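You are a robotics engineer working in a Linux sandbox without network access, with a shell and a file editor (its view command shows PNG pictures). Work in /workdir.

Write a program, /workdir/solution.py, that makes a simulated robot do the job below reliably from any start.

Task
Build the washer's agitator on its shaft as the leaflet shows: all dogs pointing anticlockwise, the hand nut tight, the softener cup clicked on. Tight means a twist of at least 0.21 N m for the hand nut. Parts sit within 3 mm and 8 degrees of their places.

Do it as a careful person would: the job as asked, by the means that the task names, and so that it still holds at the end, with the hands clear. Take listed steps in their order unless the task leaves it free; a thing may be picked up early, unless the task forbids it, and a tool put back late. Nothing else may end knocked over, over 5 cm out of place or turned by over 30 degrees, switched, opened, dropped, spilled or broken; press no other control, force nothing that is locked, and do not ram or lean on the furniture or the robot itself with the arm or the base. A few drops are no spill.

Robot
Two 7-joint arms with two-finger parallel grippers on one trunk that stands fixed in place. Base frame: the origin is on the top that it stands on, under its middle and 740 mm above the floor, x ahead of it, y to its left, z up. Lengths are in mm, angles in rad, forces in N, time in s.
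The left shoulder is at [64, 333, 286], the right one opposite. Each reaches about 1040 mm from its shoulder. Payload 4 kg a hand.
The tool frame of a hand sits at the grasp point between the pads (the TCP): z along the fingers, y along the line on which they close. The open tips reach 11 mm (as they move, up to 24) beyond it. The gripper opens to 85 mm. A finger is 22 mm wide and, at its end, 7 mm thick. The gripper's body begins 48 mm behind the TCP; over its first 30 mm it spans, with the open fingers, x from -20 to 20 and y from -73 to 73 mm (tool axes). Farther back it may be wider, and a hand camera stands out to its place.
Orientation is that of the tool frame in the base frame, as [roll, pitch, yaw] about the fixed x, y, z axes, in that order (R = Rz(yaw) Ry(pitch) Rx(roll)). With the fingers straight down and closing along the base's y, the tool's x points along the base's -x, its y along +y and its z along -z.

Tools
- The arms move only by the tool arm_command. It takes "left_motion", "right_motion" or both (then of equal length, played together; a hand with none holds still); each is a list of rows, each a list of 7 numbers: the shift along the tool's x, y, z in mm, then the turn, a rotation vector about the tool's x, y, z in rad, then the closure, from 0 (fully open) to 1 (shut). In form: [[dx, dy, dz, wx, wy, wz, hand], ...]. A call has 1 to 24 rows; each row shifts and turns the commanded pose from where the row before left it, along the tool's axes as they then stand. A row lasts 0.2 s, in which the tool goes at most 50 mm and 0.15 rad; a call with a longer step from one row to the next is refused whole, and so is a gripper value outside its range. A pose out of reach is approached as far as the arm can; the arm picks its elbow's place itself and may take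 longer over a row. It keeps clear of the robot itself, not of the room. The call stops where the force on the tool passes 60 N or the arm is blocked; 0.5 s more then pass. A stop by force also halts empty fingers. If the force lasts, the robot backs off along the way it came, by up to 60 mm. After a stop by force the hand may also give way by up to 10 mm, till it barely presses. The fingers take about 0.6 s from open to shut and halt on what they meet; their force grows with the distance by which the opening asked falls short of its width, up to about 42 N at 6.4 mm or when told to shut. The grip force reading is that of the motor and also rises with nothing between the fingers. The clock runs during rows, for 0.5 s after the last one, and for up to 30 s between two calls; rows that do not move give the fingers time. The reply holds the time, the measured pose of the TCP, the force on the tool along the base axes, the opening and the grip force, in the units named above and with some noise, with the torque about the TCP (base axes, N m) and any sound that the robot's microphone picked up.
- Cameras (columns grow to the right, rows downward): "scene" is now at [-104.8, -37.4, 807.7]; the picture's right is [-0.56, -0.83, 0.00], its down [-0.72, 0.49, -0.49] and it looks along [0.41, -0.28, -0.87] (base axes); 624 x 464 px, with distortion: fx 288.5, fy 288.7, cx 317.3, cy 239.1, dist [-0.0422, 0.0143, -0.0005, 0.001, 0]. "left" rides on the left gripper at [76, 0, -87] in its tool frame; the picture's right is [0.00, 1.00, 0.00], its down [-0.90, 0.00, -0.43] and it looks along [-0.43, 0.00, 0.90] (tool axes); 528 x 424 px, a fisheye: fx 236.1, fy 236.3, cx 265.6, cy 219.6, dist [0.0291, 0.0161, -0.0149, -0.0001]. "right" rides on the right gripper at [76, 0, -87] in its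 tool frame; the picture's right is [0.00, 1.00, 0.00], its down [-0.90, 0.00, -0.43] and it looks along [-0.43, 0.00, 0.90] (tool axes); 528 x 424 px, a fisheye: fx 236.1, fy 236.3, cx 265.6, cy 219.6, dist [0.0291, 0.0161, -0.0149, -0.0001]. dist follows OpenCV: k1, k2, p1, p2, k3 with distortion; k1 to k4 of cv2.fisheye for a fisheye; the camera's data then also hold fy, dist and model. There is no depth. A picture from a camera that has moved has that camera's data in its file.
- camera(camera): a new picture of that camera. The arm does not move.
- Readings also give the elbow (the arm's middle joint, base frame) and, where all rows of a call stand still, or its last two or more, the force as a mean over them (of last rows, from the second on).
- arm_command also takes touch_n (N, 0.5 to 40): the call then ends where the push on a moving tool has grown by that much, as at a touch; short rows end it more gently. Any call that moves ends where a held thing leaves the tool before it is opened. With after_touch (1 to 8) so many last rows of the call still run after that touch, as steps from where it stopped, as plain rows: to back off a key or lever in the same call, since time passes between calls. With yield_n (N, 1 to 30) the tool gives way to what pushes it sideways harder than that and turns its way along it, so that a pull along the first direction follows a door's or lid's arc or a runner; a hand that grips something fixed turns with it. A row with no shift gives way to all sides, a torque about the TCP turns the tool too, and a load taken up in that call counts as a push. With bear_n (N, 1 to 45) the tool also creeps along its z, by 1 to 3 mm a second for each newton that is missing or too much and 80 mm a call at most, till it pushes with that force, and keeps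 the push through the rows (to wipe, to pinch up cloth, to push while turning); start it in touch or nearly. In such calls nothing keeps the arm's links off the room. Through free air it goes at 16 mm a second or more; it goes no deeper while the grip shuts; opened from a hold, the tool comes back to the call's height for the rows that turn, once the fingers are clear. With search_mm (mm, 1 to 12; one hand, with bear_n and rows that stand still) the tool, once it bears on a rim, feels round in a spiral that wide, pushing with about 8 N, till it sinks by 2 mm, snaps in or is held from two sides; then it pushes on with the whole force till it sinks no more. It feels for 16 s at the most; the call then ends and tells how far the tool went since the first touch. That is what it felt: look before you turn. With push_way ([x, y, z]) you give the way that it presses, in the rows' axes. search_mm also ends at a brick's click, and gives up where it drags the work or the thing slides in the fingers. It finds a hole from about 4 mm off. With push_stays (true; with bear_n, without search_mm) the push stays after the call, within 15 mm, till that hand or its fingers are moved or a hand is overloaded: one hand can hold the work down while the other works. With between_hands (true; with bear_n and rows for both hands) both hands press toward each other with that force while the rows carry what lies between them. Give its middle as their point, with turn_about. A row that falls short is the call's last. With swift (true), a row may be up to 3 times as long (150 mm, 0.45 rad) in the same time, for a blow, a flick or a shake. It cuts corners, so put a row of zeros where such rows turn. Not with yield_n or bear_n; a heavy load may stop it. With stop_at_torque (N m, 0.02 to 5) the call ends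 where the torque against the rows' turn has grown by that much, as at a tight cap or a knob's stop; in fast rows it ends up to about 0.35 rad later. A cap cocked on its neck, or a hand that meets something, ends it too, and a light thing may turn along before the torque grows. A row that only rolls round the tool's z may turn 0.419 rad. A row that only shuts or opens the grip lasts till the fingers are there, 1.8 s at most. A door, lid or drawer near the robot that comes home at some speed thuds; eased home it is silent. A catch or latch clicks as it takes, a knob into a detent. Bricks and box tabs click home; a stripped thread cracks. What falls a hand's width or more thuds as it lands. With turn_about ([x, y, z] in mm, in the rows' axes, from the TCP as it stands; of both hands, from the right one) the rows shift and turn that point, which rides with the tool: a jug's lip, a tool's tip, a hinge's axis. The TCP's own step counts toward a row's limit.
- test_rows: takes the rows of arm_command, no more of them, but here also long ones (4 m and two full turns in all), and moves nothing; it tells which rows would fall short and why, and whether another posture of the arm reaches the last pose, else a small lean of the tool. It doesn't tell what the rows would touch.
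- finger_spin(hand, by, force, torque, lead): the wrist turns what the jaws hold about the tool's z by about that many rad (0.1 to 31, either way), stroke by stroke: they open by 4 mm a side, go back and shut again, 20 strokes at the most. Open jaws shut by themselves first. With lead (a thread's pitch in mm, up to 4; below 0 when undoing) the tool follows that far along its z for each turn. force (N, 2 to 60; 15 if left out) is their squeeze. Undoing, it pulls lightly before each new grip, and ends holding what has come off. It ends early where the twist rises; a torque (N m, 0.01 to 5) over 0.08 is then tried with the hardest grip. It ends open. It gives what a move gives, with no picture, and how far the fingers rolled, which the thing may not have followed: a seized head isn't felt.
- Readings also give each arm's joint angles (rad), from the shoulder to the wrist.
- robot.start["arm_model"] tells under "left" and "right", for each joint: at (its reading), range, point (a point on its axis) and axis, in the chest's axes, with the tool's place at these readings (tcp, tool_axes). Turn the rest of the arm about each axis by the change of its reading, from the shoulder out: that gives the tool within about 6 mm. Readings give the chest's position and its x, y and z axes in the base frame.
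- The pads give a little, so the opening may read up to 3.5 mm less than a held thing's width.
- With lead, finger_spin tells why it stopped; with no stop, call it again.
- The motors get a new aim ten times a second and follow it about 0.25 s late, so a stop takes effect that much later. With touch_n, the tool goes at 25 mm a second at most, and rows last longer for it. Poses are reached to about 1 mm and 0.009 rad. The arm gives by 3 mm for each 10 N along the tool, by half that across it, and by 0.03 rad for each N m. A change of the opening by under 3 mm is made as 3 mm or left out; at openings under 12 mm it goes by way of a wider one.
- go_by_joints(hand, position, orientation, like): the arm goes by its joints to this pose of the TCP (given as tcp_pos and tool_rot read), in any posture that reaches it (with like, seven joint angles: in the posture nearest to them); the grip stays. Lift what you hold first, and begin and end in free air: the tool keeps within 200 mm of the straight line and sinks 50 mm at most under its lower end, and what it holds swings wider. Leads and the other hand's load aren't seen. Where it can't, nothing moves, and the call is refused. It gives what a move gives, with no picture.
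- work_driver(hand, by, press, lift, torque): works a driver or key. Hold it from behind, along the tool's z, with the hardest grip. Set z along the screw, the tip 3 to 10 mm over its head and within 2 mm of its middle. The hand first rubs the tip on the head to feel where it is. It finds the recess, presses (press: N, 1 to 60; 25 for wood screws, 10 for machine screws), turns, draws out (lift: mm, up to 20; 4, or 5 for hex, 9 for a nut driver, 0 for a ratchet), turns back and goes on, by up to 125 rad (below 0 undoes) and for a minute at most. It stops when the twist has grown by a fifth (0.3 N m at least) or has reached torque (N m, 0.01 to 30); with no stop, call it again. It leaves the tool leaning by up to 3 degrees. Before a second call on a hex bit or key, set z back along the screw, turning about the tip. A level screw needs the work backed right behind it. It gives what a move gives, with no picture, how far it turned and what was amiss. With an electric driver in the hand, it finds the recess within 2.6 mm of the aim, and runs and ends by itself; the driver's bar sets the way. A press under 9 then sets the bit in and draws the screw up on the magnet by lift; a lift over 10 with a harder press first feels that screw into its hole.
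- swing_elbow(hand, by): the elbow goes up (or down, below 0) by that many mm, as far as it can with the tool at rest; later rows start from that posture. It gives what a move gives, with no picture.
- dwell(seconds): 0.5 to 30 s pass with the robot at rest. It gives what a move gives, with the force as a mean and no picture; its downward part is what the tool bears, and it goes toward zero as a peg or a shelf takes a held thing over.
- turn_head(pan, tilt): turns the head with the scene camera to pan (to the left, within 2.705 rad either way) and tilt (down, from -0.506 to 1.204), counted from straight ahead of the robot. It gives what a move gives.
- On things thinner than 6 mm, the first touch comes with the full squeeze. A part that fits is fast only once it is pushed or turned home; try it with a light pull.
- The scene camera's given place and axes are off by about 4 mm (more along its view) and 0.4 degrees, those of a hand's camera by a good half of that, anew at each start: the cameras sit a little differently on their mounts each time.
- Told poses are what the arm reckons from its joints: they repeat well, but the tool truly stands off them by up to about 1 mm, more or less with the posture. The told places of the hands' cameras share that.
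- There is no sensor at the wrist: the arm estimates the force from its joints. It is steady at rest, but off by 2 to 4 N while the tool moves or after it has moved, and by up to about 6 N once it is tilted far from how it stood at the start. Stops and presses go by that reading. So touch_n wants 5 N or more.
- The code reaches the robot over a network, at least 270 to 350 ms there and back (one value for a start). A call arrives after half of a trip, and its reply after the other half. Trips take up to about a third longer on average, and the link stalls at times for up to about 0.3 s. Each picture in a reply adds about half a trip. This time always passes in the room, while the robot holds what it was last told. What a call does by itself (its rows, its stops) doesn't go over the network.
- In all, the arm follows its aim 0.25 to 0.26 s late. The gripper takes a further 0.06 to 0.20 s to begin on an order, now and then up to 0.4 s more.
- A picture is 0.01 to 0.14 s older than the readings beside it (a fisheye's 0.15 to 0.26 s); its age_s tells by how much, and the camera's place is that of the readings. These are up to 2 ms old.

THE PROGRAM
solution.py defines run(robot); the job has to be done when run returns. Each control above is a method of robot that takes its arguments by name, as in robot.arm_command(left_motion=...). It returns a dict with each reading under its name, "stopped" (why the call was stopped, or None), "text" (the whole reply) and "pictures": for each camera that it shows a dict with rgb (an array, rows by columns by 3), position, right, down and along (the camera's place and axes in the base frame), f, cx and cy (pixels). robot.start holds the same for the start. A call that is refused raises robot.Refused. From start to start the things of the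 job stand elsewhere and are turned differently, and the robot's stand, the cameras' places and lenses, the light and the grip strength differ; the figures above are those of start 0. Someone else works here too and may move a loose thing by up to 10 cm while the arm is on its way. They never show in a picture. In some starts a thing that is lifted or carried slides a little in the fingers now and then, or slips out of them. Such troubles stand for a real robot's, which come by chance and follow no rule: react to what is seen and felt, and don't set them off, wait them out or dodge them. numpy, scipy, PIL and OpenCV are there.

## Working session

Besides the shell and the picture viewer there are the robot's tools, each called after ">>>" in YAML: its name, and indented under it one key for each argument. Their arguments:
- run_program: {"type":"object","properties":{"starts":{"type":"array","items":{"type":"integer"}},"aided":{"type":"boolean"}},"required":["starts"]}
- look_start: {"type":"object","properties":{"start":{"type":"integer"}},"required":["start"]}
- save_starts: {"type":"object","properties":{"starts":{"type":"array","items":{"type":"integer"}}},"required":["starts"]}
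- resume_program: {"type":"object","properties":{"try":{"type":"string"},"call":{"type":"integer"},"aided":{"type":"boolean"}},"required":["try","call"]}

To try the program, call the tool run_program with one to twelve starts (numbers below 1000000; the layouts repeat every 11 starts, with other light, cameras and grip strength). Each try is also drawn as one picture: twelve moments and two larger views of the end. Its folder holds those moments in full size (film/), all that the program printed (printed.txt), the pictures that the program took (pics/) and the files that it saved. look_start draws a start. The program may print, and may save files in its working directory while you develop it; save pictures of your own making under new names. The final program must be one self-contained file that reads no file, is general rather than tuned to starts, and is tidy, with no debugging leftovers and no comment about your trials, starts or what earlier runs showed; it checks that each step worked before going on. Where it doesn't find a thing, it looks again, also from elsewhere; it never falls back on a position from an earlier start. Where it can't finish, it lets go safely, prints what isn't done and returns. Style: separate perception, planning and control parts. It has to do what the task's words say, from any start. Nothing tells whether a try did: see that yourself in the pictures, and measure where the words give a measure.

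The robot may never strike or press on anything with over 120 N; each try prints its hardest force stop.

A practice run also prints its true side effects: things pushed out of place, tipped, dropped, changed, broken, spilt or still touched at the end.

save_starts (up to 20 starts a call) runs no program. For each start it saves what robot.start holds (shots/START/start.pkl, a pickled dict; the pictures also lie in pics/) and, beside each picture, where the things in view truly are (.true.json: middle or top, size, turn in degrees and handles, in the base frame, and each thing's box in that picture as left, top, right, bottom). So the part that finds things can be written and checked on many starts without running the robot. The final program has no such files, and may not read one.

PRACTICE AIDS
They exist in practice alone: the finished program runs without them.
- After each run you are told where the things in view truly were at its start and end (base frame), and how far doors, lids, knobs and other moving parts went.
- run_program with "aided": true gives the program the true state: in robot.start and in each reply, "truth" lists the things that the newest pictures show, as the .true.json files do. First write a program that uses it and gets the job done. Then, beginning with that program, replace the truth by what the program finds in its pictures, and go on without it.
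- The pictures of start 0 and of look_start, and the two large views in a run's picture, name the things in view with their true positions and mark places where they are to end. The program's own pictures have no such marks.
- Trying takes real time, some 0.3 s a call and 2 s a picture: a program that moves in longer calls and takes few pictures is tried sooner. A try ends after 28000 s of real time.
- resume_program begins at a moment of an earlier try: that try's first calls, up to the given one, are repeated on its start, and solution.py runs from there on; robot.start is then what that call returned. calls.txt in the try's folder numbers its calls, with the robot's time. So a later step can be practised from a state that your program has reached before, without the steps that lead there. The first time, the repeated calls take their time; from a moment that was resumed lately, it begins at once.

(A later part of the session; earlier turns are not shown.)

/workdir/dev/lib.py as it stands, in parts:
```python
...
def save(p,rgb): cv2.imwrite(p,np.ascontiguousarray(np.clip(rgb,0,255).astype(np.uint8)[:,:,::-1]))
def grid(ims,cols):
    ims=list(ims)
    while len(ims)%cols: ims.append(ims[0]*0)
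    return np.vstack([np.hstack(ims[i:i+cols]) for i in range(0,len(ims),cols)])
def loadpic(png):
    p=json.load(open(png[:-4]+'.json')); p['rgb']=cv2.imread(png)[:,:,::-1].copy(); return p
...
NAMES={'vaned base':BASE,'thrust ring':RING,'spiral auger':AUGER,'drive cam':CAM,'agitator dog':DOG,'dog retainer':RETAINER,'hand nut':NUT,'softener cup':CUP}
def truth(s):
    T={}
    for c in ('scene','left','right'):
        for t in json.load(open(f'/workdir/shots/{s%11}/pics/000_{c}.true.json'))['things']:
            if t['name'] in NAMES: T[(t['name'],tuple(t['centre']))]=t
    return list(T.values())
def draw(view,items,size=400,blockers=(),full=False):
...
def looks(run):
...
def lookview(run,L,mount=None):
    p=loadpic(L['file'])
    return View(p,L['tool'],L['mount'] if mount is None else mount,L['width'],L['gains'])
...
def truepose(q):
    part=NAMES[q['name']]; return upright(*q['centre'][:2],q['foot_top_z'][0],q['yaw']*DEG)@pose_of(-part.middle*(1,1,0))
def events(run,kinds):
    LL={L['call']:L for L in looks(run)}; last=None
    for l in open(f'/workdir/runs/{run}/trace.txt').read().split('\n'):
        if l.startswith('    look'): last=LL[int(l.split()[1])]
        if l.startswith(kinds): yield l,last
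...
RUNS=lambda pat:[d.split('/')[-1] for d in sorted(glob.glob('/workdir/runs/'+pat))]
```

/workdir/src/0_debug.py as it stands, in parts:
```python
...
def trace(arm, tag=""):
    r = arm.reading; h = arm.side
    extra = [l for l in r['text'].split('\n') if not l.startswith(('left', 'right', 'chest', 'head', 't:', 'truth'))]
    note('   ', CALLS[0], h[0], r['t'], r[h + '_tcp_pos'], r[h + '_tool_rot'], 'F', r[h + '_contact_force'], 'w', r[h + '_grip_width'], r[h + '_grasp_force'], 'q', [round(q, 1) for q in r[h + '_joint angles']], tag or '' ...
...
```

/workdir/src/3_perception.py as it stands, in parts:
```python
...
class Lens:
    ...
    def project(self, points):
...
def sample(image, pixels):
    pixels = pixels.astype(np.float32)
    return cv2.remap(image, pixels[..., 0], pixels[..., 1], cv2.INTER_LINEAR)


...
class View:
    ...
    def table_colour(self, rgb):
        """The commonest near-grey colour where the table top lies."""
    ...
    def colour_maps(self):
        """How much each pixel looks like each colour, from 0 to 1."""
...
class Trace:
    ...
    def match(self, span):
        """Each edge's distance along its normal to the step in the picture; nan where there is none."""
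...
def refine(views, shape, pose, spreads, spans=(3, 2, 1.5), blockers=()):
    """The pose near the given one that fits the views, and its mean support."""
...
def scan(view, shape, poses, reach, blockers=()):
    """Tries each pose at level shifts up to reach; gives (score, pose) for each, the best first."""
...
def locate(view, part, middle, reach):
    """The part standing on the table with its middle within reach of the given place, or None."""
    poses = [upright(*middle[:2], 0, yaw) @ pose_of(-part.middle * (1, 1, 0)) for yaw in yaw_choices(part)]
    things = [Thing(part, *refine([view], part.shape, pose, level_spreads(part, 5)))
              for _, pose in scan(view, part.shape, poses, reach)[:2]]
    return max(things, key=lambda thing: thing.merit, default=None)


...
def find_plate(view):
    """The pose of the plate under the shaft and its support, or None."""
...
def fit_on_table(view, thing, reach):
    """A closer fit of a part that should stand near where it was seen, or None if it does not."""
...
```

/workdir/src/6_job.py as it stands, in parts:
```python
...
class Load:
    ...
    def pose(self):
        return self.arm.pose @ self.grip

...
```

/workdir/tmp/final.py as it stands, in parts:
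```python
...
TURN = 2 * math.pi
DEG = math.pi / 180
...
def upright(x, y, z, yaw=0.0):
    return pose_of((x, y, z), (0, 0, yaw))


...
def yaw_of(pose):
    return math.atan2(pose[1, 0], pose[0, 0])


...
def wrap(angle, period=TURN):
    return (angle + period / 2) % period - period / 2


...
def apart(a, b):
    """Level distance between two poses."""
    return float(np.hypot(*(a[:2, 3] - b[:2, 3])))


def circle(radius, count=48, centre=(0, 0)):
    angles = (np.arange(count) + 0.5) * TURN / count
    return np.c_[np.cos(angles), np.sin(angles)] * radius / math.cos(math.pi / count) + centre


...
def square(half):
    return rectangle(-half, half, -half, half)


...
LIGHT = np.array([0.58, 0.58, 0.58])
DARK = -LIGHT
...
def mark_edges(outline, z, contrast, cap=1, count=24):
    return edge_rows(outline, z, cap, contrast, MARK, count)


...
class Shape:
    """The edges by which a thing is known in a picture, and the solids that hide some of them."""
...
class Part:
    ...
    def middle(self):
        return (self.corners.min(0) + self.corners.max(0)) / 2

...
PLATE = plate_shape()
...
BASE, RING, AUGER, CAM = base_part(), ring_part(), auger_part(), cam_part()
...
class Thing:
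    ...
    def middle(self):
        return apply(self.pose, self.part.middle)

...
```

>>> run_program:
  starts: [79,80,82,83,84,85,86,87,88,89,90,94]

```text
start 79: the program ran to its end; ended at 1351 s after 624 calls; force stops 0; side effects: none; picture: runs/048_start79/film.png
truly, at the start (base frame, mm): vaned base middle [196.0, -531.0, 83.0], turned -179.0 degrees; thrust ring middle [377.0, -250.0, 4.0], turned 72.0 degrees; spiral auger middle [242.0, 17.0, 47.0], turned 91.0 degrees; drive cam middle [407.0, -9.0, 12.0], turned 87.0 degrees; agitator dog middle [390.0, -125.0, 9.0], turned -91.0 degrees; agitator dog middle [317.0, -77.0, 9.0], turned 88.0 degrees; agitator dog middle [25.0, -208.0, 9.0], turned 118.0 degrees; agitator dog middle [358.0, 93.0, 9.0], turned 139.0 degrees; dog retainer middle [367.0, -479.0, 8.0], turned -154.0 degrees; hand nut middle [410.0, -346.0, 9.0], turned -134.0 degrees; softener cup middle [140.0, 195.0, 48.0], turned 142.0 degrees
truly, at the end (base frame, mm): vaned base middle [200.0, -251.0, 95.0], turned -90.0 degrees; spiral auger middle [200.0, -251.0, 144.0], turned 58.0 degrees; agitator dog middle [230.0, -242.0, 192.0], turned -1.0 degrees; softener cup middle [200.0, -251.0, 232.0], turned 85.0 degrees
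Trying again: the part slipped out of the fingers.
Trying again: the dog is not seen in its seat.
Trying again: the part slipped out of the fingers.
The agitator is built.
calls 624

start 80: the program ran to its end; ended at 871 s after 394 calls; force stops 0; side effects: none; picture: runs/048_start80/film.png
truly, at the start (base frame, mm): vaned base middle [165.0, -663.0, 83.0], turned 125.0 degrees; thrust ring middle [410.0, -284.0, 4.0], turned 130.0 degrees; spiral auger middle [143.0, -9.0, 47.0], turned 75.0 degrees; drive cam middle [375.0, -30.0, 12.0], turned -21.0 degrees; agitator dog middle [420.0, 94.0, 9.0], turned -39.0 degrees; agitator dog middle [341.0, 123.0, 9.0], turned 106.0 degrees; agitator dog middle [249.0, -42.0, 9.0], turned 9.0 degrees; agitator dog middle [392.0, 185.0, 9.0], turned -180.0 degrees; dog retainer middle [387.0, -425.0, 8.0], turned 17.0 degrees; hand nut middle [390.0, -169.0, 9.0], turned -172.0 degrees; softener cup middle [8.0, 138.0, 48.0], turned 0.0 degrees
truly, at the end (base frame, mm): vaned base middle [200.0, -250.0, 95.0], turned -90.0 degrees; thrust ring middle [200.0, -250.0, 93.0], turned 165.0 degrees; spiral auger middle [201.0, -250.0, 144.0], turned 30.0 degrees; drive cam middle [199.0, -250.0, 189.0], turned 0.0 degrees; agitator dog middle [207.0, -282.0, 192.0], turned -90.0 degrees; agitator dog middle [169.0, -257.0, 192.0], turned -175.0 degrees; agitator dog middle [231.0, -242.0, 192.0], turned -1.0 degrees; agitator dog middle [192.0, -219.0, 192.0], turned 90.0 degrees; dog retainer middle [200.0, -251.0, 209.0], turned 66.0 degrees; hand nut middle [200.0, -250.0, 226.0], turned 155.0 degrees; softener cup middle [201.0, -250.0, 232.0], turned -65.0 degrees
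The agitator is built.
calls 394

start 82: the program ran to its end; ended at 1061 s after 500 calls; force stops 0; side effects: none; picture: runs/048_start82/film.png
truly, at the start (base frame, mm): vaned base middle [205.0, -593.0, 83.0], turned -146.0 degrees; thrust ring middle [360.0, -354.0, 4.0], turned 2.0 degrees; spiral auger middle [130.0, -38.0, 47.0], turned 87.0 degrees; drive cam middle [361.0, -70.0, 12.0], turned -74.0 degrees; agitator dog middle [320.0, 158.0, 9.0], turned -22.0 degrees; agitator dog middle [233.0, -72.0, 9.0], turned 1.0 degrees; agitator dog middle [368.0, -268.0, 9.0], turned 170.0 degrees; agitator dog middle [234.0, -115.0, 9.0], turned 99.0 degrees; dog retainer middle [428.0, -520.0, 8.0], turned 14.0 degrees; hand nut middle [402.0, -169.0, 9.0], turned -39.0 degrees; softener cup middle [165.0, 180.0, 48.0], turned -9.0 degrees
truly, at the end (base frame, mm): vaned base middle [200.0, -250.0, 95.0], turned -92.0 degrees; thrust ring middle [200.0, -249.0, 93.0], turned 33.0 degrees; spiral auger middle [201.0, -250.0, 144.0], turned 43.0 degrees; drive cam middle [201.0, -250.0, 189.0], turned -90.0 degrees; agitator dog middle [208.0, -280.0, 192.0], turned -84.0 degrees; agitator dog middle [231.0, -243.0, 192.0], turned 2.0 degrees; agitator dog middle [169.0, -257.0, 192.0], turned -180.0 degrees; agitator dog middle [193.0, -218.0, 192.0], turned 91.0 degrees; dog retainer middle [201.0, -250.0, 209.0], turned 75.0 degrees; hand nut middle [200.0, -250.0, 226.0], turned -70.0 degrees; softener cup middle [201.0, -250.0, 232.0], turned -52.0 degrees
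Trying again: the fingers did not close on the dog.
Trying again: the part slipped out of the fingers.
The agitator is built.
calls 500

start 83: the program ran to its end; ended at 885 s after 404 calls; force stops 0; side effects: none; picture: runs/048_start83/film.png
truly, at the start (base frame, mm): vaned base middle [197.0, -617.0, 83.0], turned -38.0 degrees; thrust ring middle [399.0, -327.0, 4.0], turned 79.0 degrees; spiral auger middle [60.0, 146.0, 47.0], turned 24.0 degrees; drive cam middle [312.0, -41.0, 12.0], turned -152.0 degrees; agitator dog middle [393.0, -179.0, 9.0], turned -138.0 degrees; agitator dog middle [406.0, -39.0, 9.0], turned -32.0 degrees; agitator dog middle [379.0, -224.0, 9.0], turned 121.0 degrees; agitator dog middle [318.0, 133.0, 9.0], turned -94.0 degrees; dog retainer middle [406.0, -446.0, 8.0], turned -12.0 degrees; hand nut middle [82.0, -74.0, 9.0], turned -141.0 degrees; softener cup middle [221.0, 105.0, 48.0], turned -10.0 degrees
truly, at the end (base frame, mm): vaned base middle [200.0, -249.0, 95.0], turned 90.0 degrees; spiral auger middle [201.0, -249.0, 144.0], turned -36.0 degrees; hand nut middle [200.0, -250.0, 226.0], turned -131.0 degrees; softener cup middle [201.0, -249.0, 232.0], turned -55.0 degrees
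The agitator is built.
calls 404

start 84: the program ran to its end; ended at 913 s after 406 calls; force stops 0; side effects: none; picture: runs/048_start84/film.png
truly, at the start (base frame, mm): vaned base middle [182.0, -548.0, 83.0], turned 146.0 degrees; thrust ring middle [391.0, -313.0, 4.0], turned 47.0 degrees; spiral auger middle [193.0, 15.0, 47.0], turned 82.0 degrees; drive cam middle [408.0, 29.0, 12.0], turned -17.0 degrees; agitator dog middle [358.0, -75.0, 9.0], turned -13.0 degrees; agitator dog middle [355.0, 164.0, 9.0], turned 73.0 degrees; agitator dog middle [209.0, 170.0, 9.0], turned 32.0 degrees; agitator dog middle [393.0, 227.0, 9.0], turned 38.0 degrees; dog retainer middle [396.0, -447.0, 8.0], turned 124.0 degrees; hand nut middle [314.0, 41.0, 9.0], turned 133.0 degrees; softener cup middle [114.0, 170.0, 48.0], turned -19.0 degrees
truly, at the end (base frame, mm): vaned base middle [200.0, -250.0, 95.0], turned -90.0 degrees; thrust ring middle [201.0, -250.0, 93.0], turned 72.0 degrees; spiral auger middle [200.0, -250.0, 144.0], turned 37.0 degrees; drive cam middle [201.0, -251.0, 189.0], turned 0.0 degrees; agitator dog middle [208.0, -282.0, 192.0], turned -88.0 degrees; agitator dog middle [194.0, -219.0, 192.0], turned 90.0 degrees; agitator dog middle [170.0, -258.0, 192.0], turned -177.0 degrees; agitator dog middle [232.0, -243.0, 192.0], turned 1.0 degrees; dog retainer middle [200.0, -250.0, 209.0], turned 169.0 degrees; hand nut middle [200.0, -250.0, 226.0], turned 68.0 degrees; softener cup middle [200.0, -250.0, 232.0], turned -64.0 degrees
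Trying again: the fingers did not close on the hand nut.
The agitator is built.
calls 406

start 85: the program ran to its end; ended at 62 s after 27 calls; force stops 0; side effects: none; picture: runs/048_start85/film.png
truly, at the start (base frame, mm): vaned base middle [206.0, -544.0, 83.0], turned 99.0 degrees; thrust ring middle [394.0, -278.0, 4.0], turned 162.0 degrees; spiral auger middle [193.0, -77.0, 47.0], turned -73.0 degrees; drive cam middle [357.0, -29.0, 12.0], turned 16.0 degrees; agitator dog middle [396.0, -152.0, 9.0], turned -62.0 degrees; agitator dog middle [334.0, 75.0, 9.0], turned -130.0 degrees; agitator dog middle [311.0, 136.0, 9.0], turned -62.0 degrees; agitator dog middle [68.0, -62.0, 9.0], turned 179.0 degrees; dog retainer middle [395.0, -461.0, 8.0], turned -153.0 degrees; hand nut middle [402.0, 168.0, 9.0], turned 115.0 degrees; softener cup middle [122.0, 194.0, 48.0], turned 62.0 degrees
truly, at the end (base frame, mm): vaned base middle [206.0, -544.0, 83.0], turned 99.0 degrees; thrust ring middle [394.0, -278.0, 4.0], turned 162.0 degrees; spiral auger middle [193.0, -77.0, 47.0], turned -73.0 degrees; drive cam middle [357.0, -29.0, 12.0], turned 16.0 degrees; agitator dog middle [396.0, -152.0, 9.0], turned -62.0 degrees; agitator dog middle [334.0, 75.0, 9.0], turned -130.0 degrees; agitator dog middle [311.0, 136.0, 9.0], turned -62.0 degrees; agitator dog middle [68.0, -62.0, 9.0], turned 179.0 degrees; dog retainer middle [395.0, -461.0, 8.0], turned -153.0 degrees; hand nut middle [402.0, 168.0, 9.0], turned 115.0 degrees; softener cup middle [122.0, 194.0, 48.0], turned 62.0 degrees
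Stopped: the shaft's plate was not found. Not mounted: vaned base, thrust ring, auger, drive cam, dog, dog, dog, dog, retainer, hand nut, softener cup.
calls 27

start 86: the program ran to its end; ended at 887 s after 401 calls; force stops 0; side effects: none; picture: runs/048_start86/film.png
truly, at the start (base frame, mm): vaned base middle [165.0, -526.0, 83.0], turned 177.0 degrees; thrust ring middle [399.0, -286.0, 4.0], turned 17.0 degrees; spiral auger middle [152.0, -24.0, 47.0], turned 95.0 degrees; drive cam middle [340.0, -35.0, 12.0], turned -62.0 degrees; agitator dog middle [357.0, 105.0, 9.0], turned -8.0 degrees; agitator dog middle [348.0, 179.0, 9.0], turned -146.0 degrees; agitator dog middle [356.0, -121.0, 9.0], turned -49.0 degrees; agitator dog middle [278.0, 79.0, 9.0], turned 50.0 degrees; dog retainer middle [357.0, -398.0, 8.0], turned 16.0 degrees; hand nut middle [381.0, -209.0, 9.0], turned 174.0 degrees; softener cup middle [180.0, 170.0, 48.0], turned 15.0 degrees
truly, at the end (base frame, mm): vaned base middle [200.0, -250.0, 95.0], turned -90.0 degrees; thrust ring middle [200.0, -250.0, 93.0], turned 33.0 degrees; spiral auger middle [201.0, -251.0, 144.0], turned 64.0 degrees; drive cam middle [200.0, -250.0, 189.0], turned -90.0 degrees; agitator dog middle [208.0, -281.0, 192.0], turned -89.0 degrees; agitator dog middle [193.0, -219.0, 192.0], turned 90.0 degrees; agitator dog middle [169.0, -257.0, 192.0], turned -179.0 degrees; agitator dog middle [232.0, -242.0, 192.0], turned -1.0 degrees; dog retainer middle [200.0, -249.0, 209.0], turned 65.0 degrees; hand nut middle [200.0, -250.0, 226.0], turned 154.0 degrees; softener cup middle [201.0, -251.0, 232.0], turned -30.0 degrees
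Trying again: the fingers did not close on the vaned base.
The agitator is built.
calls 401

start 87: the program ran to its end; ended at 930 s after 419 calls; force stops 0; side effects: none; picture: runs/048_start87/film.png
truly, at the start (base frame, mm): vaned base middle [188.0, -579.0, 83.0], turned 164.0 degrees; thrust ring middle [395.0, -275.0, 4.0], turned 166.0 degrees; spiral auger middle [140.0, -3.0, 47.0], turned 89.0 degrees; drive cam middle [363.0, -62.0, 12.0], turned 166.0 degrees; agitator dog middle [359.0, 147.0, 9.0], turned 24.0 degrees; agitator dog middle [261.0, 37.0, 9.0], turned 40.0 degrees; agitator dog middle [282.0, 158.0, 9.0], turned 56.0 degrees; agitator dog middle [206.0, -101.0, 9.0], turned 94.0 degrees; dog retainer middle [403.0, -519.0, 8.0], turned -129.0 degrees; hand nut middle [272.0, -56.0, 9.0], turned -70.0 degrees; softener cup middle [121.0, 194.0, 48.0], turned 163.0 degrees
truly, at the end (base frame, mm): vaned base middle [200.0, -250.0, 95.0], turned -90.0 degrees; thrust ring middle [201.0, -250.0, 93.0], turned 162.0 degrees; spiral auger middle [200.0, -250.0, 144.0], turned 45.0 degrees; drive cam middle [201.0, -251.0, 189.0], turned -180.0 degrees; agitator dog middle [208.0, -282.0, 192.0], turned -87.0 degrees; agitator dog middle [232.0, -244.0, 192.0], turned 0.0 degrees; agitator dog middle [169.0, -258.0, 192.0], turned -179.0 degrees; agitator dog middle [194.0, -219.0, 192.0], turned 91.0 degrees; dog retainer middle [200.0, -249.0, 209.0], turned -69.0 degrees; hand nut middle [200.0, -250.0, 226.0], turned -118.0 degrees; softener cup middle [200.0, -250.0, 232.0], turned 133.0 degrees
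Trying again: the fingers did not close on the thrust ring.
The agitator is built.
calls 419

start 88: the program ran to its end; ended at 277 s after 187 calls; force stops 0; side effects: none; picture: runs/048_start88/film.png
truly, at the start (base frame, mm): vaned base middle [171.0, -612.0, 83.0], turned 70.0 degrees; thrust ring middle [323.0, -409.0, 4.0], turned 33.0 degrees; spiral auger middle [165.0, -35.0, 47.0], turned 94.0 degrees; drive cam middle [321.0, -45.0, 12.0], turned 97.0 degrees; agitator dog middle [68.0, 118.0, 9.0], turned 15.0 degrees; agitator dog middle [386.0, -222.0, 9.0], turned -106.0 degrees; agitator dog middle [311.0, 223.0, 9.0], turned 51.0 degrees; agitator dog middle [416.0, -110.0, 9.0], turned -92.0 degrees; dog retainer middle [378.0, -551.0, 8.0], turned -159.0 degrees; hand nut middle [401.0, -276.0, 9.0], turned -53.0 degrees; softener cup middle [417.0, 99.0, 48.0], turned 148.0 degrees
truly, at the end (base frame, mm): vaned base middle [200.0, -250.0, 276.0], turned -169.0 degrees; thrust ring middle [323.0, -409.0, 4.0], turned 33.0 degrees; spiral auger middle [165.0, -35.0, 47.0], turned 94.0 degrees; drive cam middle [321.0, -45.0, 12.0], turned 97.0 degrees; agitator dog middle [68.0, 118.0, 9.0], turned 15.0 degrees; agitator dog middle [386.0, -222.0, 9.0], turned -106.0 degrees; agitator dog middle [311.0, 223.0, 9.0], turned 51.0 degrees; agitator dog middle [416.0, -110.0, 9.0], turned -92.0 degrees; dog retainer middle [378.0, -551.0, 8.0], turned -159.0 degrees; hand nut middle [401.0, -276.0, 9.0], turned -53.0 degrees; softener cup middle [417.0, 99.0, 48.0], turned 148.0 degrees
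Trying again: the vaned base would not go on.
Stopped: there is no free place on the table. Not mounted: vaned base, thrust ring, auger, drive cam, dog, dog, dog, dog, retainer, hand nut, softener cup.
calls 187

start 89: the program ran to its end; ended at 1021 s after 458 calls; force stops 0; side effects: none; picture: runs/048_start89/film.png
truly, at the start (base frame, mm): vaned base middle [187.0, -560.0, 83.0], turned 75.0 degrees; thrust ring middle [404.0, -223.0, 4.0], turned 0.0 degrees; spiral auger middle [136.0, 12.0, 47.0], turned 93.0 degrees; drive cam middle [366.0, -56.0, 12.0], turned -138.0 degrees; agitator dog middle [388.0, 173.0, 9.0], turned -22.0 degrees; agitator dog middle [234.0, -29.0, 9.0], turned 180.0 degrees; agitator dog middle [318.0, 114.0, 9.0], turned -21.0 degrees; agitator dog middle [430.0, -154.0, 9.0], turned 163.0 degrees; dog retainer middle [379.0, -556.0, 8.0], turned 21.0 degrees; hand nut middle [379.0, 95.0, 9.0], turned -67.0 degrees; softener cup middle [201.0, 236.0, 48.0], turned -74.0 degrees
truly, at the end (base frame, mm): vaned base middle [200.0, -250.0, 95.0], turned 179.0 degrees; thrust ring middle [200.0, -250.0, 93.0], turned 13.0 degrees; spiral auger middle [200.0, -250.0, 144.0], turned 49.0 degrees; drive cam middle [201.0, -250.0, 189.0], turned 180.0 degrees; agitator dog middle [232.0, -243.0, 192.0], turned -2.0 degrees; agitator dog middle [193.0, -219.0, 192.0], turned 92.0 degrees; agitator dog middle [208.0, -282.0, 192.0], turned -90.0 degrees; agitator dog middle [169.0, -257.0, 192.0], turned -180.0 degrees; dog retainer middle [200.0, -249.0, 209.0], turned 81.0 degrees; hand nut middle [200.0, -250.0, 226.0], turned -131.0 degrees; softener cup middle [200.0, -250.0, 232.0],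 turned -119.0 degrees
Trying again: the fingers did not close on the vaned base.
Trying again: the part slipped out of the fingers.
The agitator is built.
calls 458

start 90: the program ran to its end; ended at 64 s after 27 calls; force stops 0; side effects: none; picture: runs/048_start90/film.png
truly, at the start (base frame, mm): vaned base middle [196.0, -531.0, 83.0], turned -179.0 degrees; thrust ring middle [377.0, -250.0, 4.0], turned 72.0 degrees; spiral auger middle [242.0, 17.0, 47.0], turned 91.0 degrees; drive cam middle [407.0, -9.0, 12.0], turned 87.0 degrees; agitator dog middle [390.0, -124.0, 9.0], turned -91.0 degrees; agitator dog middle [317.0, -77.0, 9.0], turned 88.0 degrees; agitator dog middle [25.0, -208.0, 9.0], turned 118.0 degrees; agitator dog middle [358.0, 93.0, 9.0], turned 139.0 degrees; dog retainer middle [367.0, -478.0, 8.0], turned -154.0 degrees; hand nut middle [411.0, -346.0, 9.0], turned -134.0 degrees; softener cup middle [140.0, 195.0, 48.0], turned 142.0 degrees
truly, at the end (base frame, mm): vaned base middle [196.0, -531.0, 83.0], turned -179.0 degrees; thrust ring middle [377.0, -250.0, 4.0], turned 72.0 degrees; spiral auger middle [242.0, 17.0, 47.0], turned 91.0 degrees; drive cam middle [407.0, -9.0, 12.0], turned 87.0 degrees; agitator dog middle [390.0, -124.0, 9.0], turned -91.0 degrees; agitator dog middle [317.0, -77.0, 9.0], turned 88.0 degrees; agitator dog middle [25.0, -208.0, 9.0], turned 118.0 degrees; agitator dog middle [358.0, 93.0, 9.0], turned 139.0 degrees; dog retainer middle [367.0, -478.0, 8.0], turned -154.0 degrees; hand nut middle [411.0, -346.0, 9.0], turned -134.0 degrees; softener cup middle [140.0, 195.0, 48.0], turned 142.0 degrees
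Stopped: the shaft's plate was not found. Not mounted: vaned base, thrust ring, auger, drive cam, dog, dog, dog, dog, retainer, hand nut, softener cup.
calls 27

start 94: the program ran to its end; ended at 919 s after 401 calls; force stops 0; side effects: none; picture: runs/048_start94/film.png
truly, at the start (base frame, mm): vaned base middle [197.0, -617.0, 83.0], turned -38.0 degrees; thrust ring middle [399.0, -327.0, 4.0], turned 79.0 degrees; spiral auger middle [60.0, 146.0, 47.0], turned 24.0 degrees; drive cam middle [312.0, -41.0, 12.0], turned -152.0 degrees; agitator dog middle [393.0, -179.0, 9.0], turned -138.0 degrees; agitator dog middle [406.0, -39.0, 9.0], turned -32.0 degrees; agitator dog middle [379.0, -224.0, 9.0], turned 121.0 degrees; agitator dog middle [318.0, 133.0, 9.0], turned -94.0 degrees; dog retainer middle [406.0, -446.0, 8.0], turned -12.0 degrees; hand nut middle [82.0, -74.0, 9.0], turned -141.0 degrees; softener cup middle [221.0, 105.0, 48.0], turned -10.0 degrees
truly, at the end (base frame, mm): vaned base middle [200.0, -250.0, 95.0], turned 92.0 degrees; spiral auger middle [200.0, -251.0, 144.0], turned -35.0 degrees; hand nut middle [200.0, -250.0, 226.0], turned -126.0 degrees; softener cup middle [200.0, -251.0, 232.0], turned -55.0 degrees
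The agitator is built.
calls 401
```

```bash
cd /workdir; cat > tmp/t85.py <<'E'
exec(open('/workdir/dev/lib.py').read())
ims=[]
for run in ('048_start85','048_start90','048_start88'):
    L=looks(run)[0]; v=lookview(run,L); raw=loadpic(L['file'])['rgb']
    m=v.colour_maps()
    print(run,L['gains'],v.table_colour(raw.astype(np.float32)),find_plate(v) and find_plate(v)[1])
    px=v.lens.project(np.array([[[270,-300,12],[130,-200,12],[350,-50,0.]]]))
    print(sample(v.rgb,px).round(), sample(m['plate'],px))
    ims+=[raw,np.clip(v.rgb,0,255).astype(np.uint8),np.dstack([m['plate'],m['top'],m['blue']]).__mul__(255).astype(np.uint8)]
save('/workdir/tmp/a.png',grid(ims,3))
E
python3 tmp/t85.py; grep -v '^    ' runs/048_start88/trace.txt | cut -c1-200
```

```text
048_start85 [1.0532492  0.99128455 0.95990944] [106.68656 113.35549 117.06057] 0.5428571428571428
[[[ 74.  97. 117.]
  [ 61.  83. 102.]
  [169. 149. 121.]]] [[1. 1. 0.]]
048_start90 [1.0133225  1.0092294  0.97819364] [110.51271 110.96091 114.48144] 0.5071428571428571
[[[ 73.  96. 118.]
  [ 65.  90. 111.]
  [127. 128. 129.]]] [[1. 1. 0.]]
048_start88 [1.0097235 0.989952  1.0005205] [106.59376  108.72267  107.574234] 0.8928571428571429
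[[[ 66.  87. 107.]
  [ 57.  78.  96.]
  [173. 155. 129.]]] [[1. 1. 0.]]
plate [ 204.3 -249. ]
calibration [0.47 0.42 2.55] [ 200.35 -249.73] 0.01 0.86
map [('dog', [388.0, -222.0], 1.0), ('dog', [417.0, -109.0], 0.93), ('thrust ring', [324.0, -409.0], 0.93), ('auger', [165.0, -35.0], 0.94), ('dog', [67.0, 119.0], 0.93), ('softener cup', [417.0, 100.
approach vaned base right [ 170.5 -613.   174.3] -75 0 43 0.1 True
grip vaned base [-1.000e-02 -1.300e-01  1.741e+02] -128.3 0.73 moved [-0.01 -0.58]
carry [210, 210, 210, 210, 210, 209, 209, 209, 209, 209, 209, 209, 209, 209, 209, 209, 209, 209, 209, 209, 209, 209, 420, 420, 420, 420, 420, 420, 420, 420, 420, 420, 420, 420, 429, 429]
recheck None
lowered vaned base [  1.2   0.6 181.4] 193.4 False
recheck None
lowered vaned base [  0.5   0.4 181.6] 193.6 False
lowered vaned base [ 7.000e-01 -1.000e-01  1.814e+02] 193.4 False
lowered vaned base [  0.4   0.3 181.5] 193.5 False
lowered vaned base [  1.4   0.9 181.1] 193.1 False
lowered vaned base [ -0.7   0.  182.8] 194.8 False
lowered vaned base [  1.3  -0.9 182.7] 194.7 False
recheck None
lowered vaned base [ -0.3   0.6 182.7] 194.7 False
lowered vaned base [ -0.   -1.2 182.5] 194.5 False
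lowered vaned base [  1.5   1.  181.4] 193.4 False
lowered vaned base [ -0.6   0.8 182.6] 194.6 False
lowered vaned base [ 1.000e-01 -1.600e+00  1.827e+02] 194.7 False
lowered vaned base [  1.8   1.6 181.1] 193.1 False
recheck None
lowered vaned base [ -2.1  -0.8 182.6] 194.6 False
lowered vaned base [  1.3   0.6 181. ] 193.0 False
lowered vaned base [ -0.7   2.2 182.5] 194.5 False
lowered vaned base [-1.000e-01 -1.900e+00  1.825e+02] 194.5 False
lowered vaned base [  1.6   1.7 181.3] 193.3 False
lowered vaned base [ -0.6  -0.9 180.7] 192.7 False
recheck None
SETBACK the vaned base would not go on
```

View /workdir/tmp/a.png

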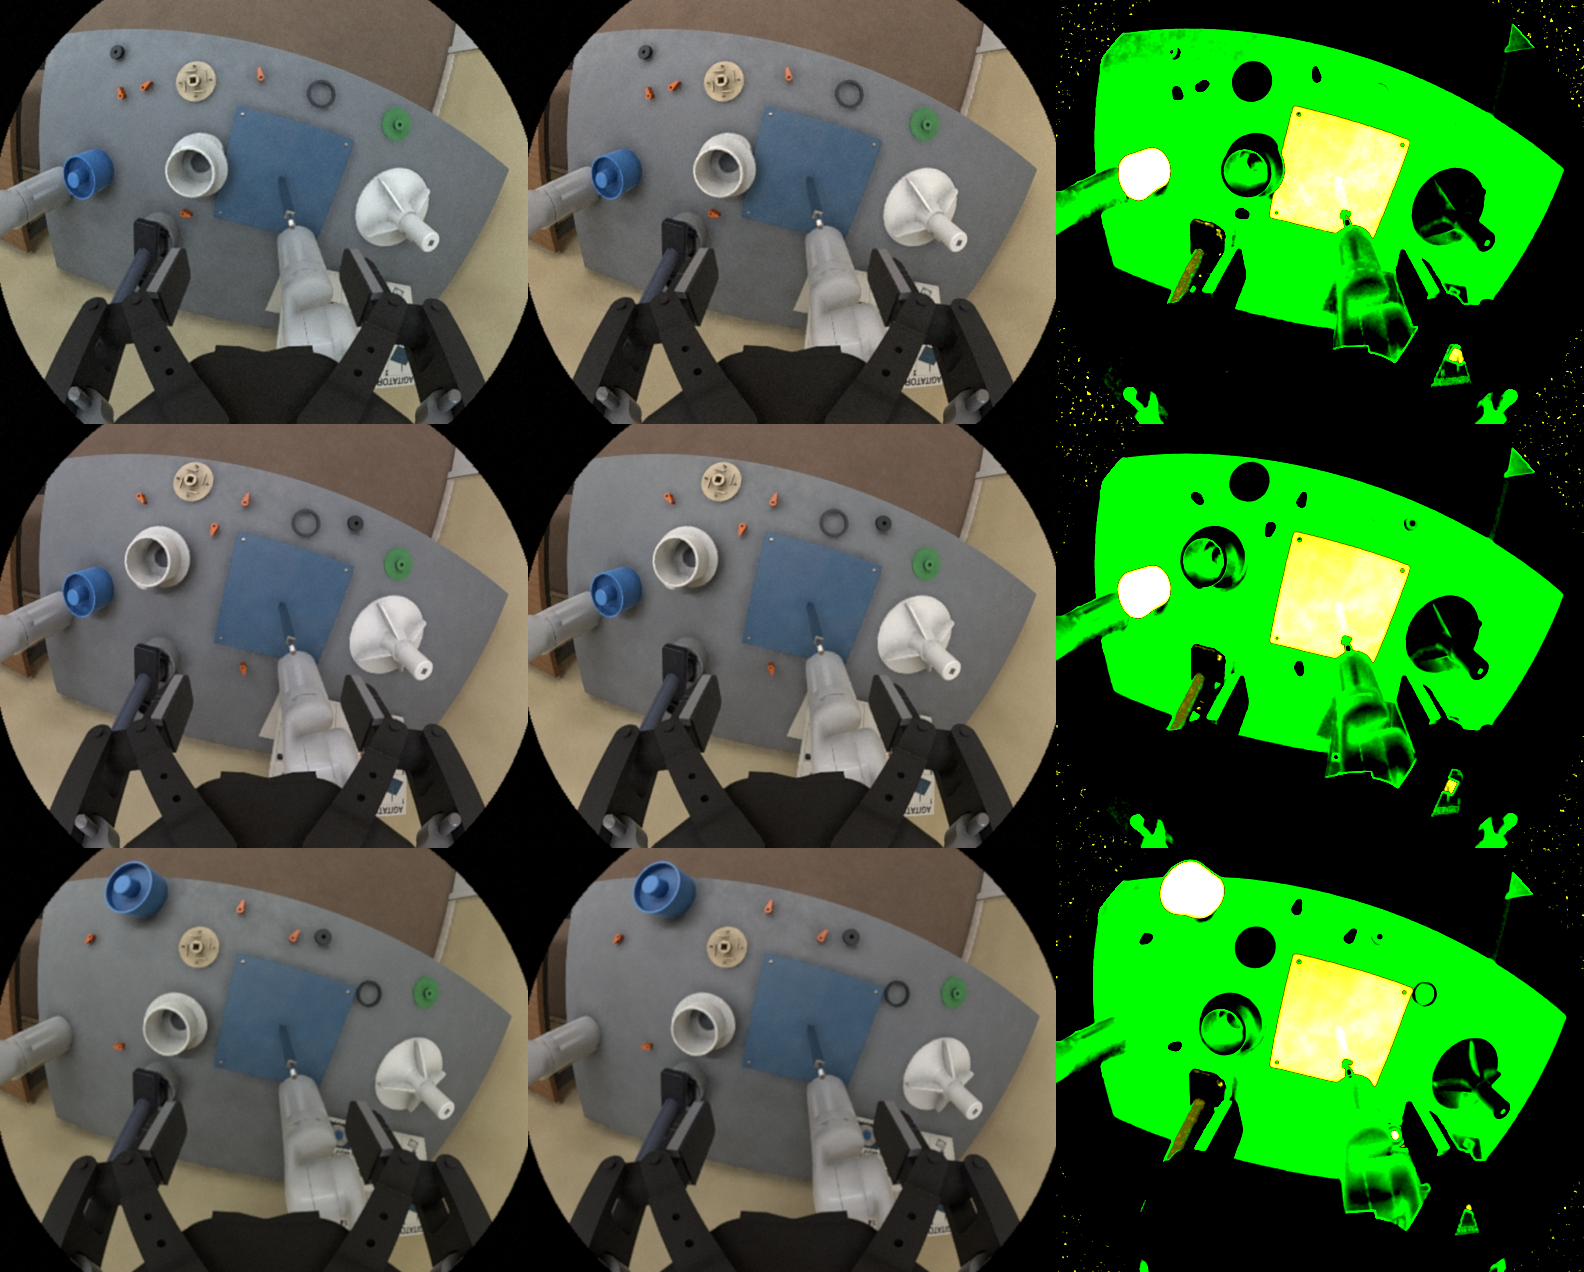

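```bash
cd /workdir; cat > tmp/t88.py <<'E'
exec(open('/workdir/dev/lib.py').read())
run='048_start88'
ims=[]
LL=looks(run); print([L['call'] for L in LL][:14])
true=upright(171,-612,0,70*DEG)
sq=Shape(mark_edges(square(6.3),165,DARK,count=32)+mark_edges(circle(21.5),165,LIGHT,count=2))
for L in [LL[2]]+LL[8:11]:
    v=lookview(run,L,LL[-1]['mount'])
    if L is LL[10]:
        continue
    t=locate(v,BASE,true[:3,3],8); print(L['call'],v.tool[:3,3].round(),t.middle.round(1),round(yaw_of(t.pose)/DEG,1),t.merit)
    ims+=[draw(v,[(BASE.shape,t.pose)],400),draw(v,[(sq,t.pose)],400),draw(v,[(sq,upright(*t.pose[:3,3],70*DEG))],400)]
save('/workdir/tmp/a.png',grid(ims,3))
for run in ('048_start85','048_start90'):
    v=lookview(run,looks(run)[0]); p=find_plate(v)[0]
    print(run,[(q[:3,3].round(1),round(s,2)) for q,s in [refine([v],PLATE,p,sp,spans=(6,4,2)) for sp in ((8,8,0,0,0,.05),(8,8,5,0,0,.05),(8,8,5,.007,.007,.05))]])
E
python3 tmp/t88.py
```

```text
[5, 8, 11, 17, 22, 27, 32, 37, 46, 54, 59, 69, 106, 145]
11 [ 210. -540.  400.] [ 170.5 -613.    82.5] 67.5 1.0
46 [ 170. -613.  275.] [ 171.3 -612.2   82.5] 68.8 0.9807692307692307
54 [ 171. -612.  174.] [ 171.1 -612.8   82.5] 55.9 0.7115384615384616
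048_start85 [(array([ 202.2, -244.6,    0. ]), 0.54), (array([ 202. , -246.3,   -6.5]), 0.84), (array([ 202. , -246.3,   -6.4]), 0.84)]
048_start90 [(array([ 199.1, -248.3,    0. ]), 0.51), (array([ 198.8, -247.7,   -7.3]), 0.89), (array([ 198.8, -247.7,   -7.2]), 0.89)]
```

View /workdir/tmp/a.png

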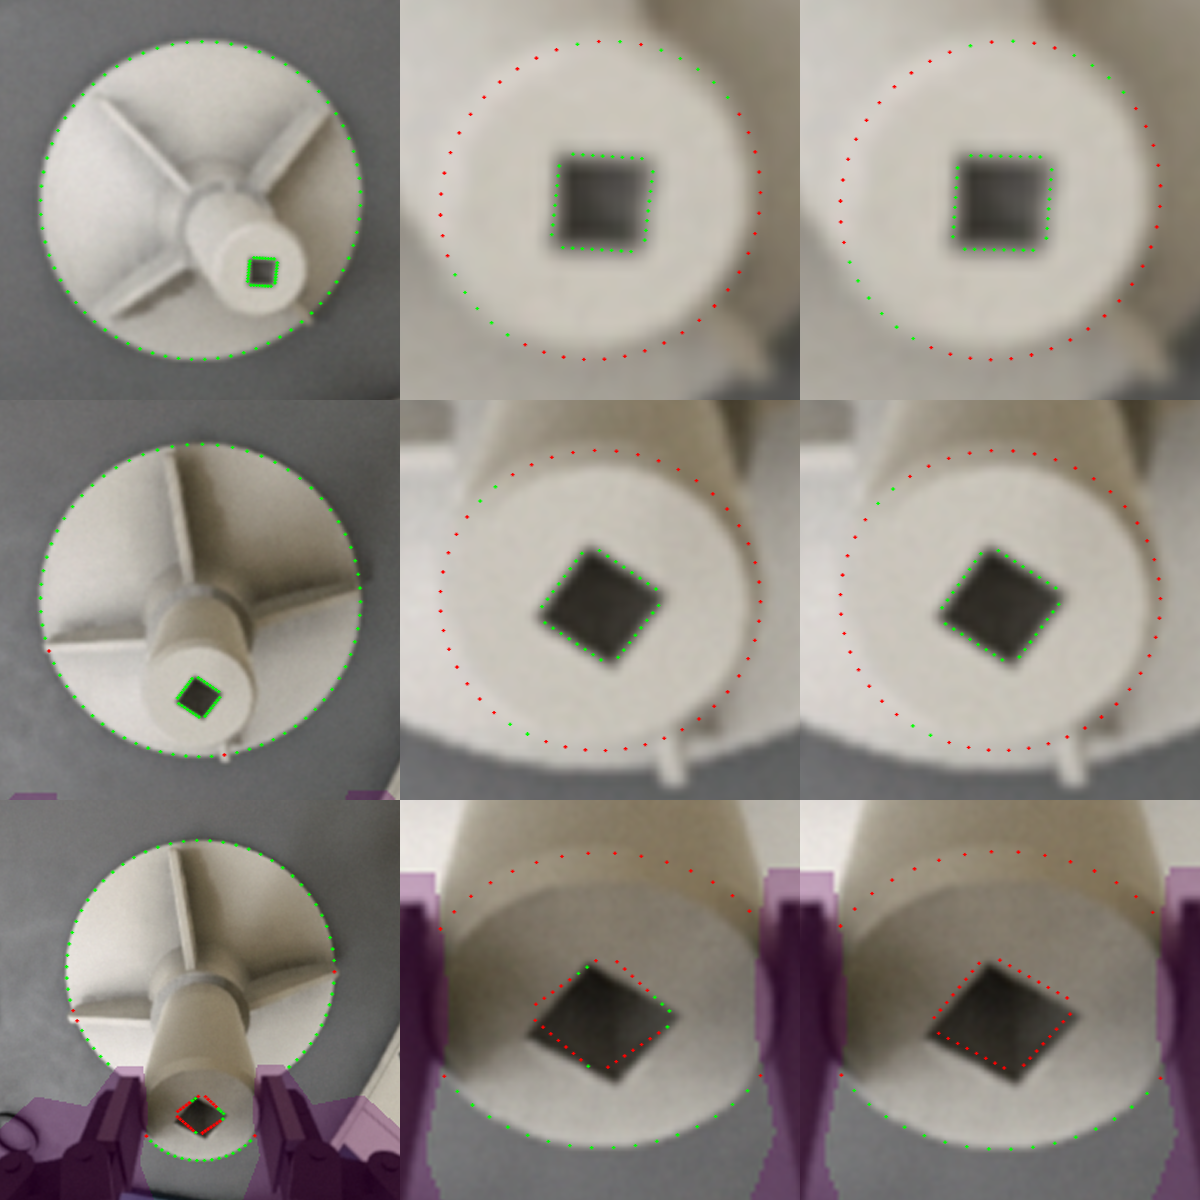

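```bash
cd /workdir; cat > tmp/t89.py <<'E'
exec(open('/workdir/dev/lib.py').read())
import re, multiprocessing as mp
def one(run):
    out=[]
    s=int(run.split('start')[1])
    try: LL=looks(run)
    except Exception: return out
    idx={L['call']:i for i,L in enumerate(LL)}
    T={NAMES[q['name']]:truepose(q) for q in truth(s)}
    for l,L in events(run,('grip vaned','grip drive')):
        part=BASE if 'vaned' in l else CAM
        if part not in T: continue
        v=lookview(run,L); w=lookview(run,LL[idx[L['call']]-1]); tp=T[part]
        if apart(v.tool,tp)>5: continue
        err=lambda p: wrap(yaw_of(p)-yaw_of(tp),TURN/4)/DEG
        a=locate(w,part,tp[:3,3],8)
        b=fit_on_table(v,a,8)
        sq=Shape(mark_edges(square(6.3),part.height,DARK,count=32))
        c,cs=refine([v],sq,scan(v,sq,[a.pose],2)[0][1],(2,2,2,0,0,.1))
        d,ds=refine([v],part.shape,a.pose,(3,3,1.5,.01,.01,.1),spans=(4,2.5,1.5))
        out.append((part.name,run,err(a.pose),a.merit,err(b.pose) if b else np.nan,b.merit if b else 0,err(c),cs,err(d),ds,*(c-a.pose)[:3,3],*(d-b.pose)[:3,3]))
    return out
runs=[r for p in ('037_*','038_*','041_*','042_*','043_*','047_*','048_*') for r in RUNS(p)]
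with mp.Pool(8) as P: R=sum(P.map(one,runs),[])
np.set_printoptions(precision=2,suppress=True,linewidth=200)
for n in ('vaned base','drive cam'):
    A=np.array([r[2:] for r in R if r[0]==n]); print(n,len(A)); print(' mean',np.nanmean(A,0)); print(' std ',np.nanstd(A,0)); print(' min ',np.nanmin(A,0)); print(' max ',np.nanmax(A,0))
E
OMP_NUM_THREADS=1 python3 tmp/t89.py; nproc
```

```text
vaned base 43
 mean [-0.38  0.99 -0.62  0.78 -0.25  0.99 -0.2   0.81  0.03 -0.3   1.21  0.03 -0.08  0.72]
 std  [0.85 0.01 3.34 0.04 0.39 0.03 0.49 0.01 0.3  0.37 0.27 0.16 0.25 0.37]
 min  [ -1.75   0.98 -17.38   0.68  -0.87   0.88  -1.51   0.77  -0.65  -1.02   0.38  -0.35  -0.62  -0.03]
 max  [1.28 1.   3.41 0.83 0.92 1.   0.82 0.83 0.7  0.53 1.59 0.5  0.35 1.44]
drive cam 45
 mean [-0.34  0.98  0.69  0.73 -0.53  0.98  0.69  0.8   0.33  0.43  0.95  0.28  0.3   0.81]
 std  [0.36 0.01 0.52 0.07 0.38 0.03 0.45 0.06 0.3  0.27 0.31 0.16 0.18 0.43]
 min  [-1.21  0.93 -0.45  0.59 -1.57  0.88 -0.23  0.7  -0.43 -0.14  0.14 -0.13 -0.16 -0.29]
 max  [0.42 1.   2.39 0.87 0.25 1.   1.76 0.9  0.8  1.07 1.45 0.65 0.7  1.67]
2
```

```bash
cd /workdir; cat > tmp/aud.py <<'E'
import re,glob,collections,numpy as np
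G=collections.defaultdict(list);C=collections.defaultdict(list);K=[];M=collections.defaultdict(list)
for f in [f for p in ('037','038','041','042','043','047','048') for f in glob.glob(f'/workdir/runs/{p}_*/trace.txt')]:
    for l in open(f):
        m=re.match(r'grip ([a-z ]+) \[.*\] (\S+) (\S+) moved',l)
        if m: G[m[1]].append(float(m[3]))
        m=re.match(r'confirm ([a-z ]+) \[.*\] (\S+) (\S+)$',l) or re.match(r'confirm ([a-z ]+) 1 \(array.*\), (\S+), (\S+),',l)
        if m: C[m[1]].append(float(m[3]))
        if l.startswith('calib'): K.append([float(x) for x in re.findall(r'-?\d+\.?\d*',l)])
        if l.startswith('map'):
            L=eval(l[4:]); M['count'].append(len(L))
            for n,p,me in L: M[n].append(me)
for T,n in((G,'grip'),(C,'confirm'),(M,'map')):
    print(n)
    for k,v in T.items(): print('  ',k,len(v),sorted(v)[:6],np.median(v))
K=np.array(K);print(K.min(0),K.max(0))
E
python3 tmp/aud.py; grep -c 'not on shaft\|confirm.*None' runs/0{37,38,41,42,43,47,48}_*/trace.txt | grep -v ':0'
```

```text
grip
   vaned base 47 [0.68, 0.7, 0.7, 0.72, 0.72, 0.72] 0.8
   thrust ring 46 [0.65, 0.65, 0.68, 0.69, 0.71, 0.75] 0.87
   auger 46 [0.68, 0.72, 0.73, 0.73, 0.74, 0.74] 0.8
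   drive cam 46 [0.59, 0.6, 0.62, 0.62, 0.63, 0.64] 0.735
   dog 189 [0.55, 0.57, 0.6, 0.61, 0.61, 0.61] 0.79
   retainer 49 [0.75, 0.79, 0.82, 0.82, 0.82, 0.84] 0.9
   hand nut 47 [0.76, 0.84, 0.87, 0.87, 0.88, 0.9] 0.98
   softener cup 47 [0.51, 0.52, 0.53, 0.53, 0.54, 0.56] 0.71
confirm
   vaned base 46 [0.8, 0.8, 0.8, 0.81, 0.81, 0.81] 0.84
   thrust ring 48 [0.75, 0.8, 0.8, 0.82, 0.84, 0.85] 0.95
   auger 46 [0.76, 0.77, 0.77, 0.8, 0.81, 0.82] 0.915
   drive cam 47 [0.67, 0.76, 0.77, 0.77, 0.77, 0.78] 0.83
   dog 323 [0.76, 0.82, 0.82, 0.83, 0.83, 0.85] 1.0
   retainer 45 [0.66, 0.66, 0.66, 0.66, 0.66, 0.66] 0.66
   hand nut 44 [0.82, 0.82, 0.83, 0.84, 0.84, 0.86] 0.87
   softener cup 44 [0.74, 0.76, 0.77, 0.77, 0.77, 0.77] 0.8
map
   count 48 [11, 11, 11, 11, 11, 11] 11.0
   dog 192 [0.65, 0.65, 0.68, 0.69, 0.72, 0.72] 1.0
   thrust ring 48 [0.87, 0.88, 0.88, 0.88, 0.88, 0.88] 0.94
   auger 48 [0.64, 0.64, 0.68, 0.69, 0.7, 0.71] 0.935
   softener cup 48 [0.84, 0.85, 0.85, 0.85, 0.85, 0.85] 0.87
   drive cam 48 [0.74, 0.79, 0.79, 0.8, 0.81, 0.82] 0.86
   retainer 48 [1.0, 1.0, 1.0, 1.0, 1.0, 1.0] 1.0
   hand nut 48 [0.87, 0.91, 0.91, 0.93, 0.93, 0.95] 1.0
   vaned base 48 [0.98, 0.98, 0.98, 0.98, 0.98, 0.99] 1.0
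[-3.0800e+00 -2.3600e+00 -4.9200e+00  1.9948e+02 -2.5068e+02 -1.7000e-01
  8.1000e-01] [ 2.5600e+00  4.2700e+00  4.1000e+00  2.0149e+02 -2.4926e+02  2.0000e-01
  8.9000e-01]
```

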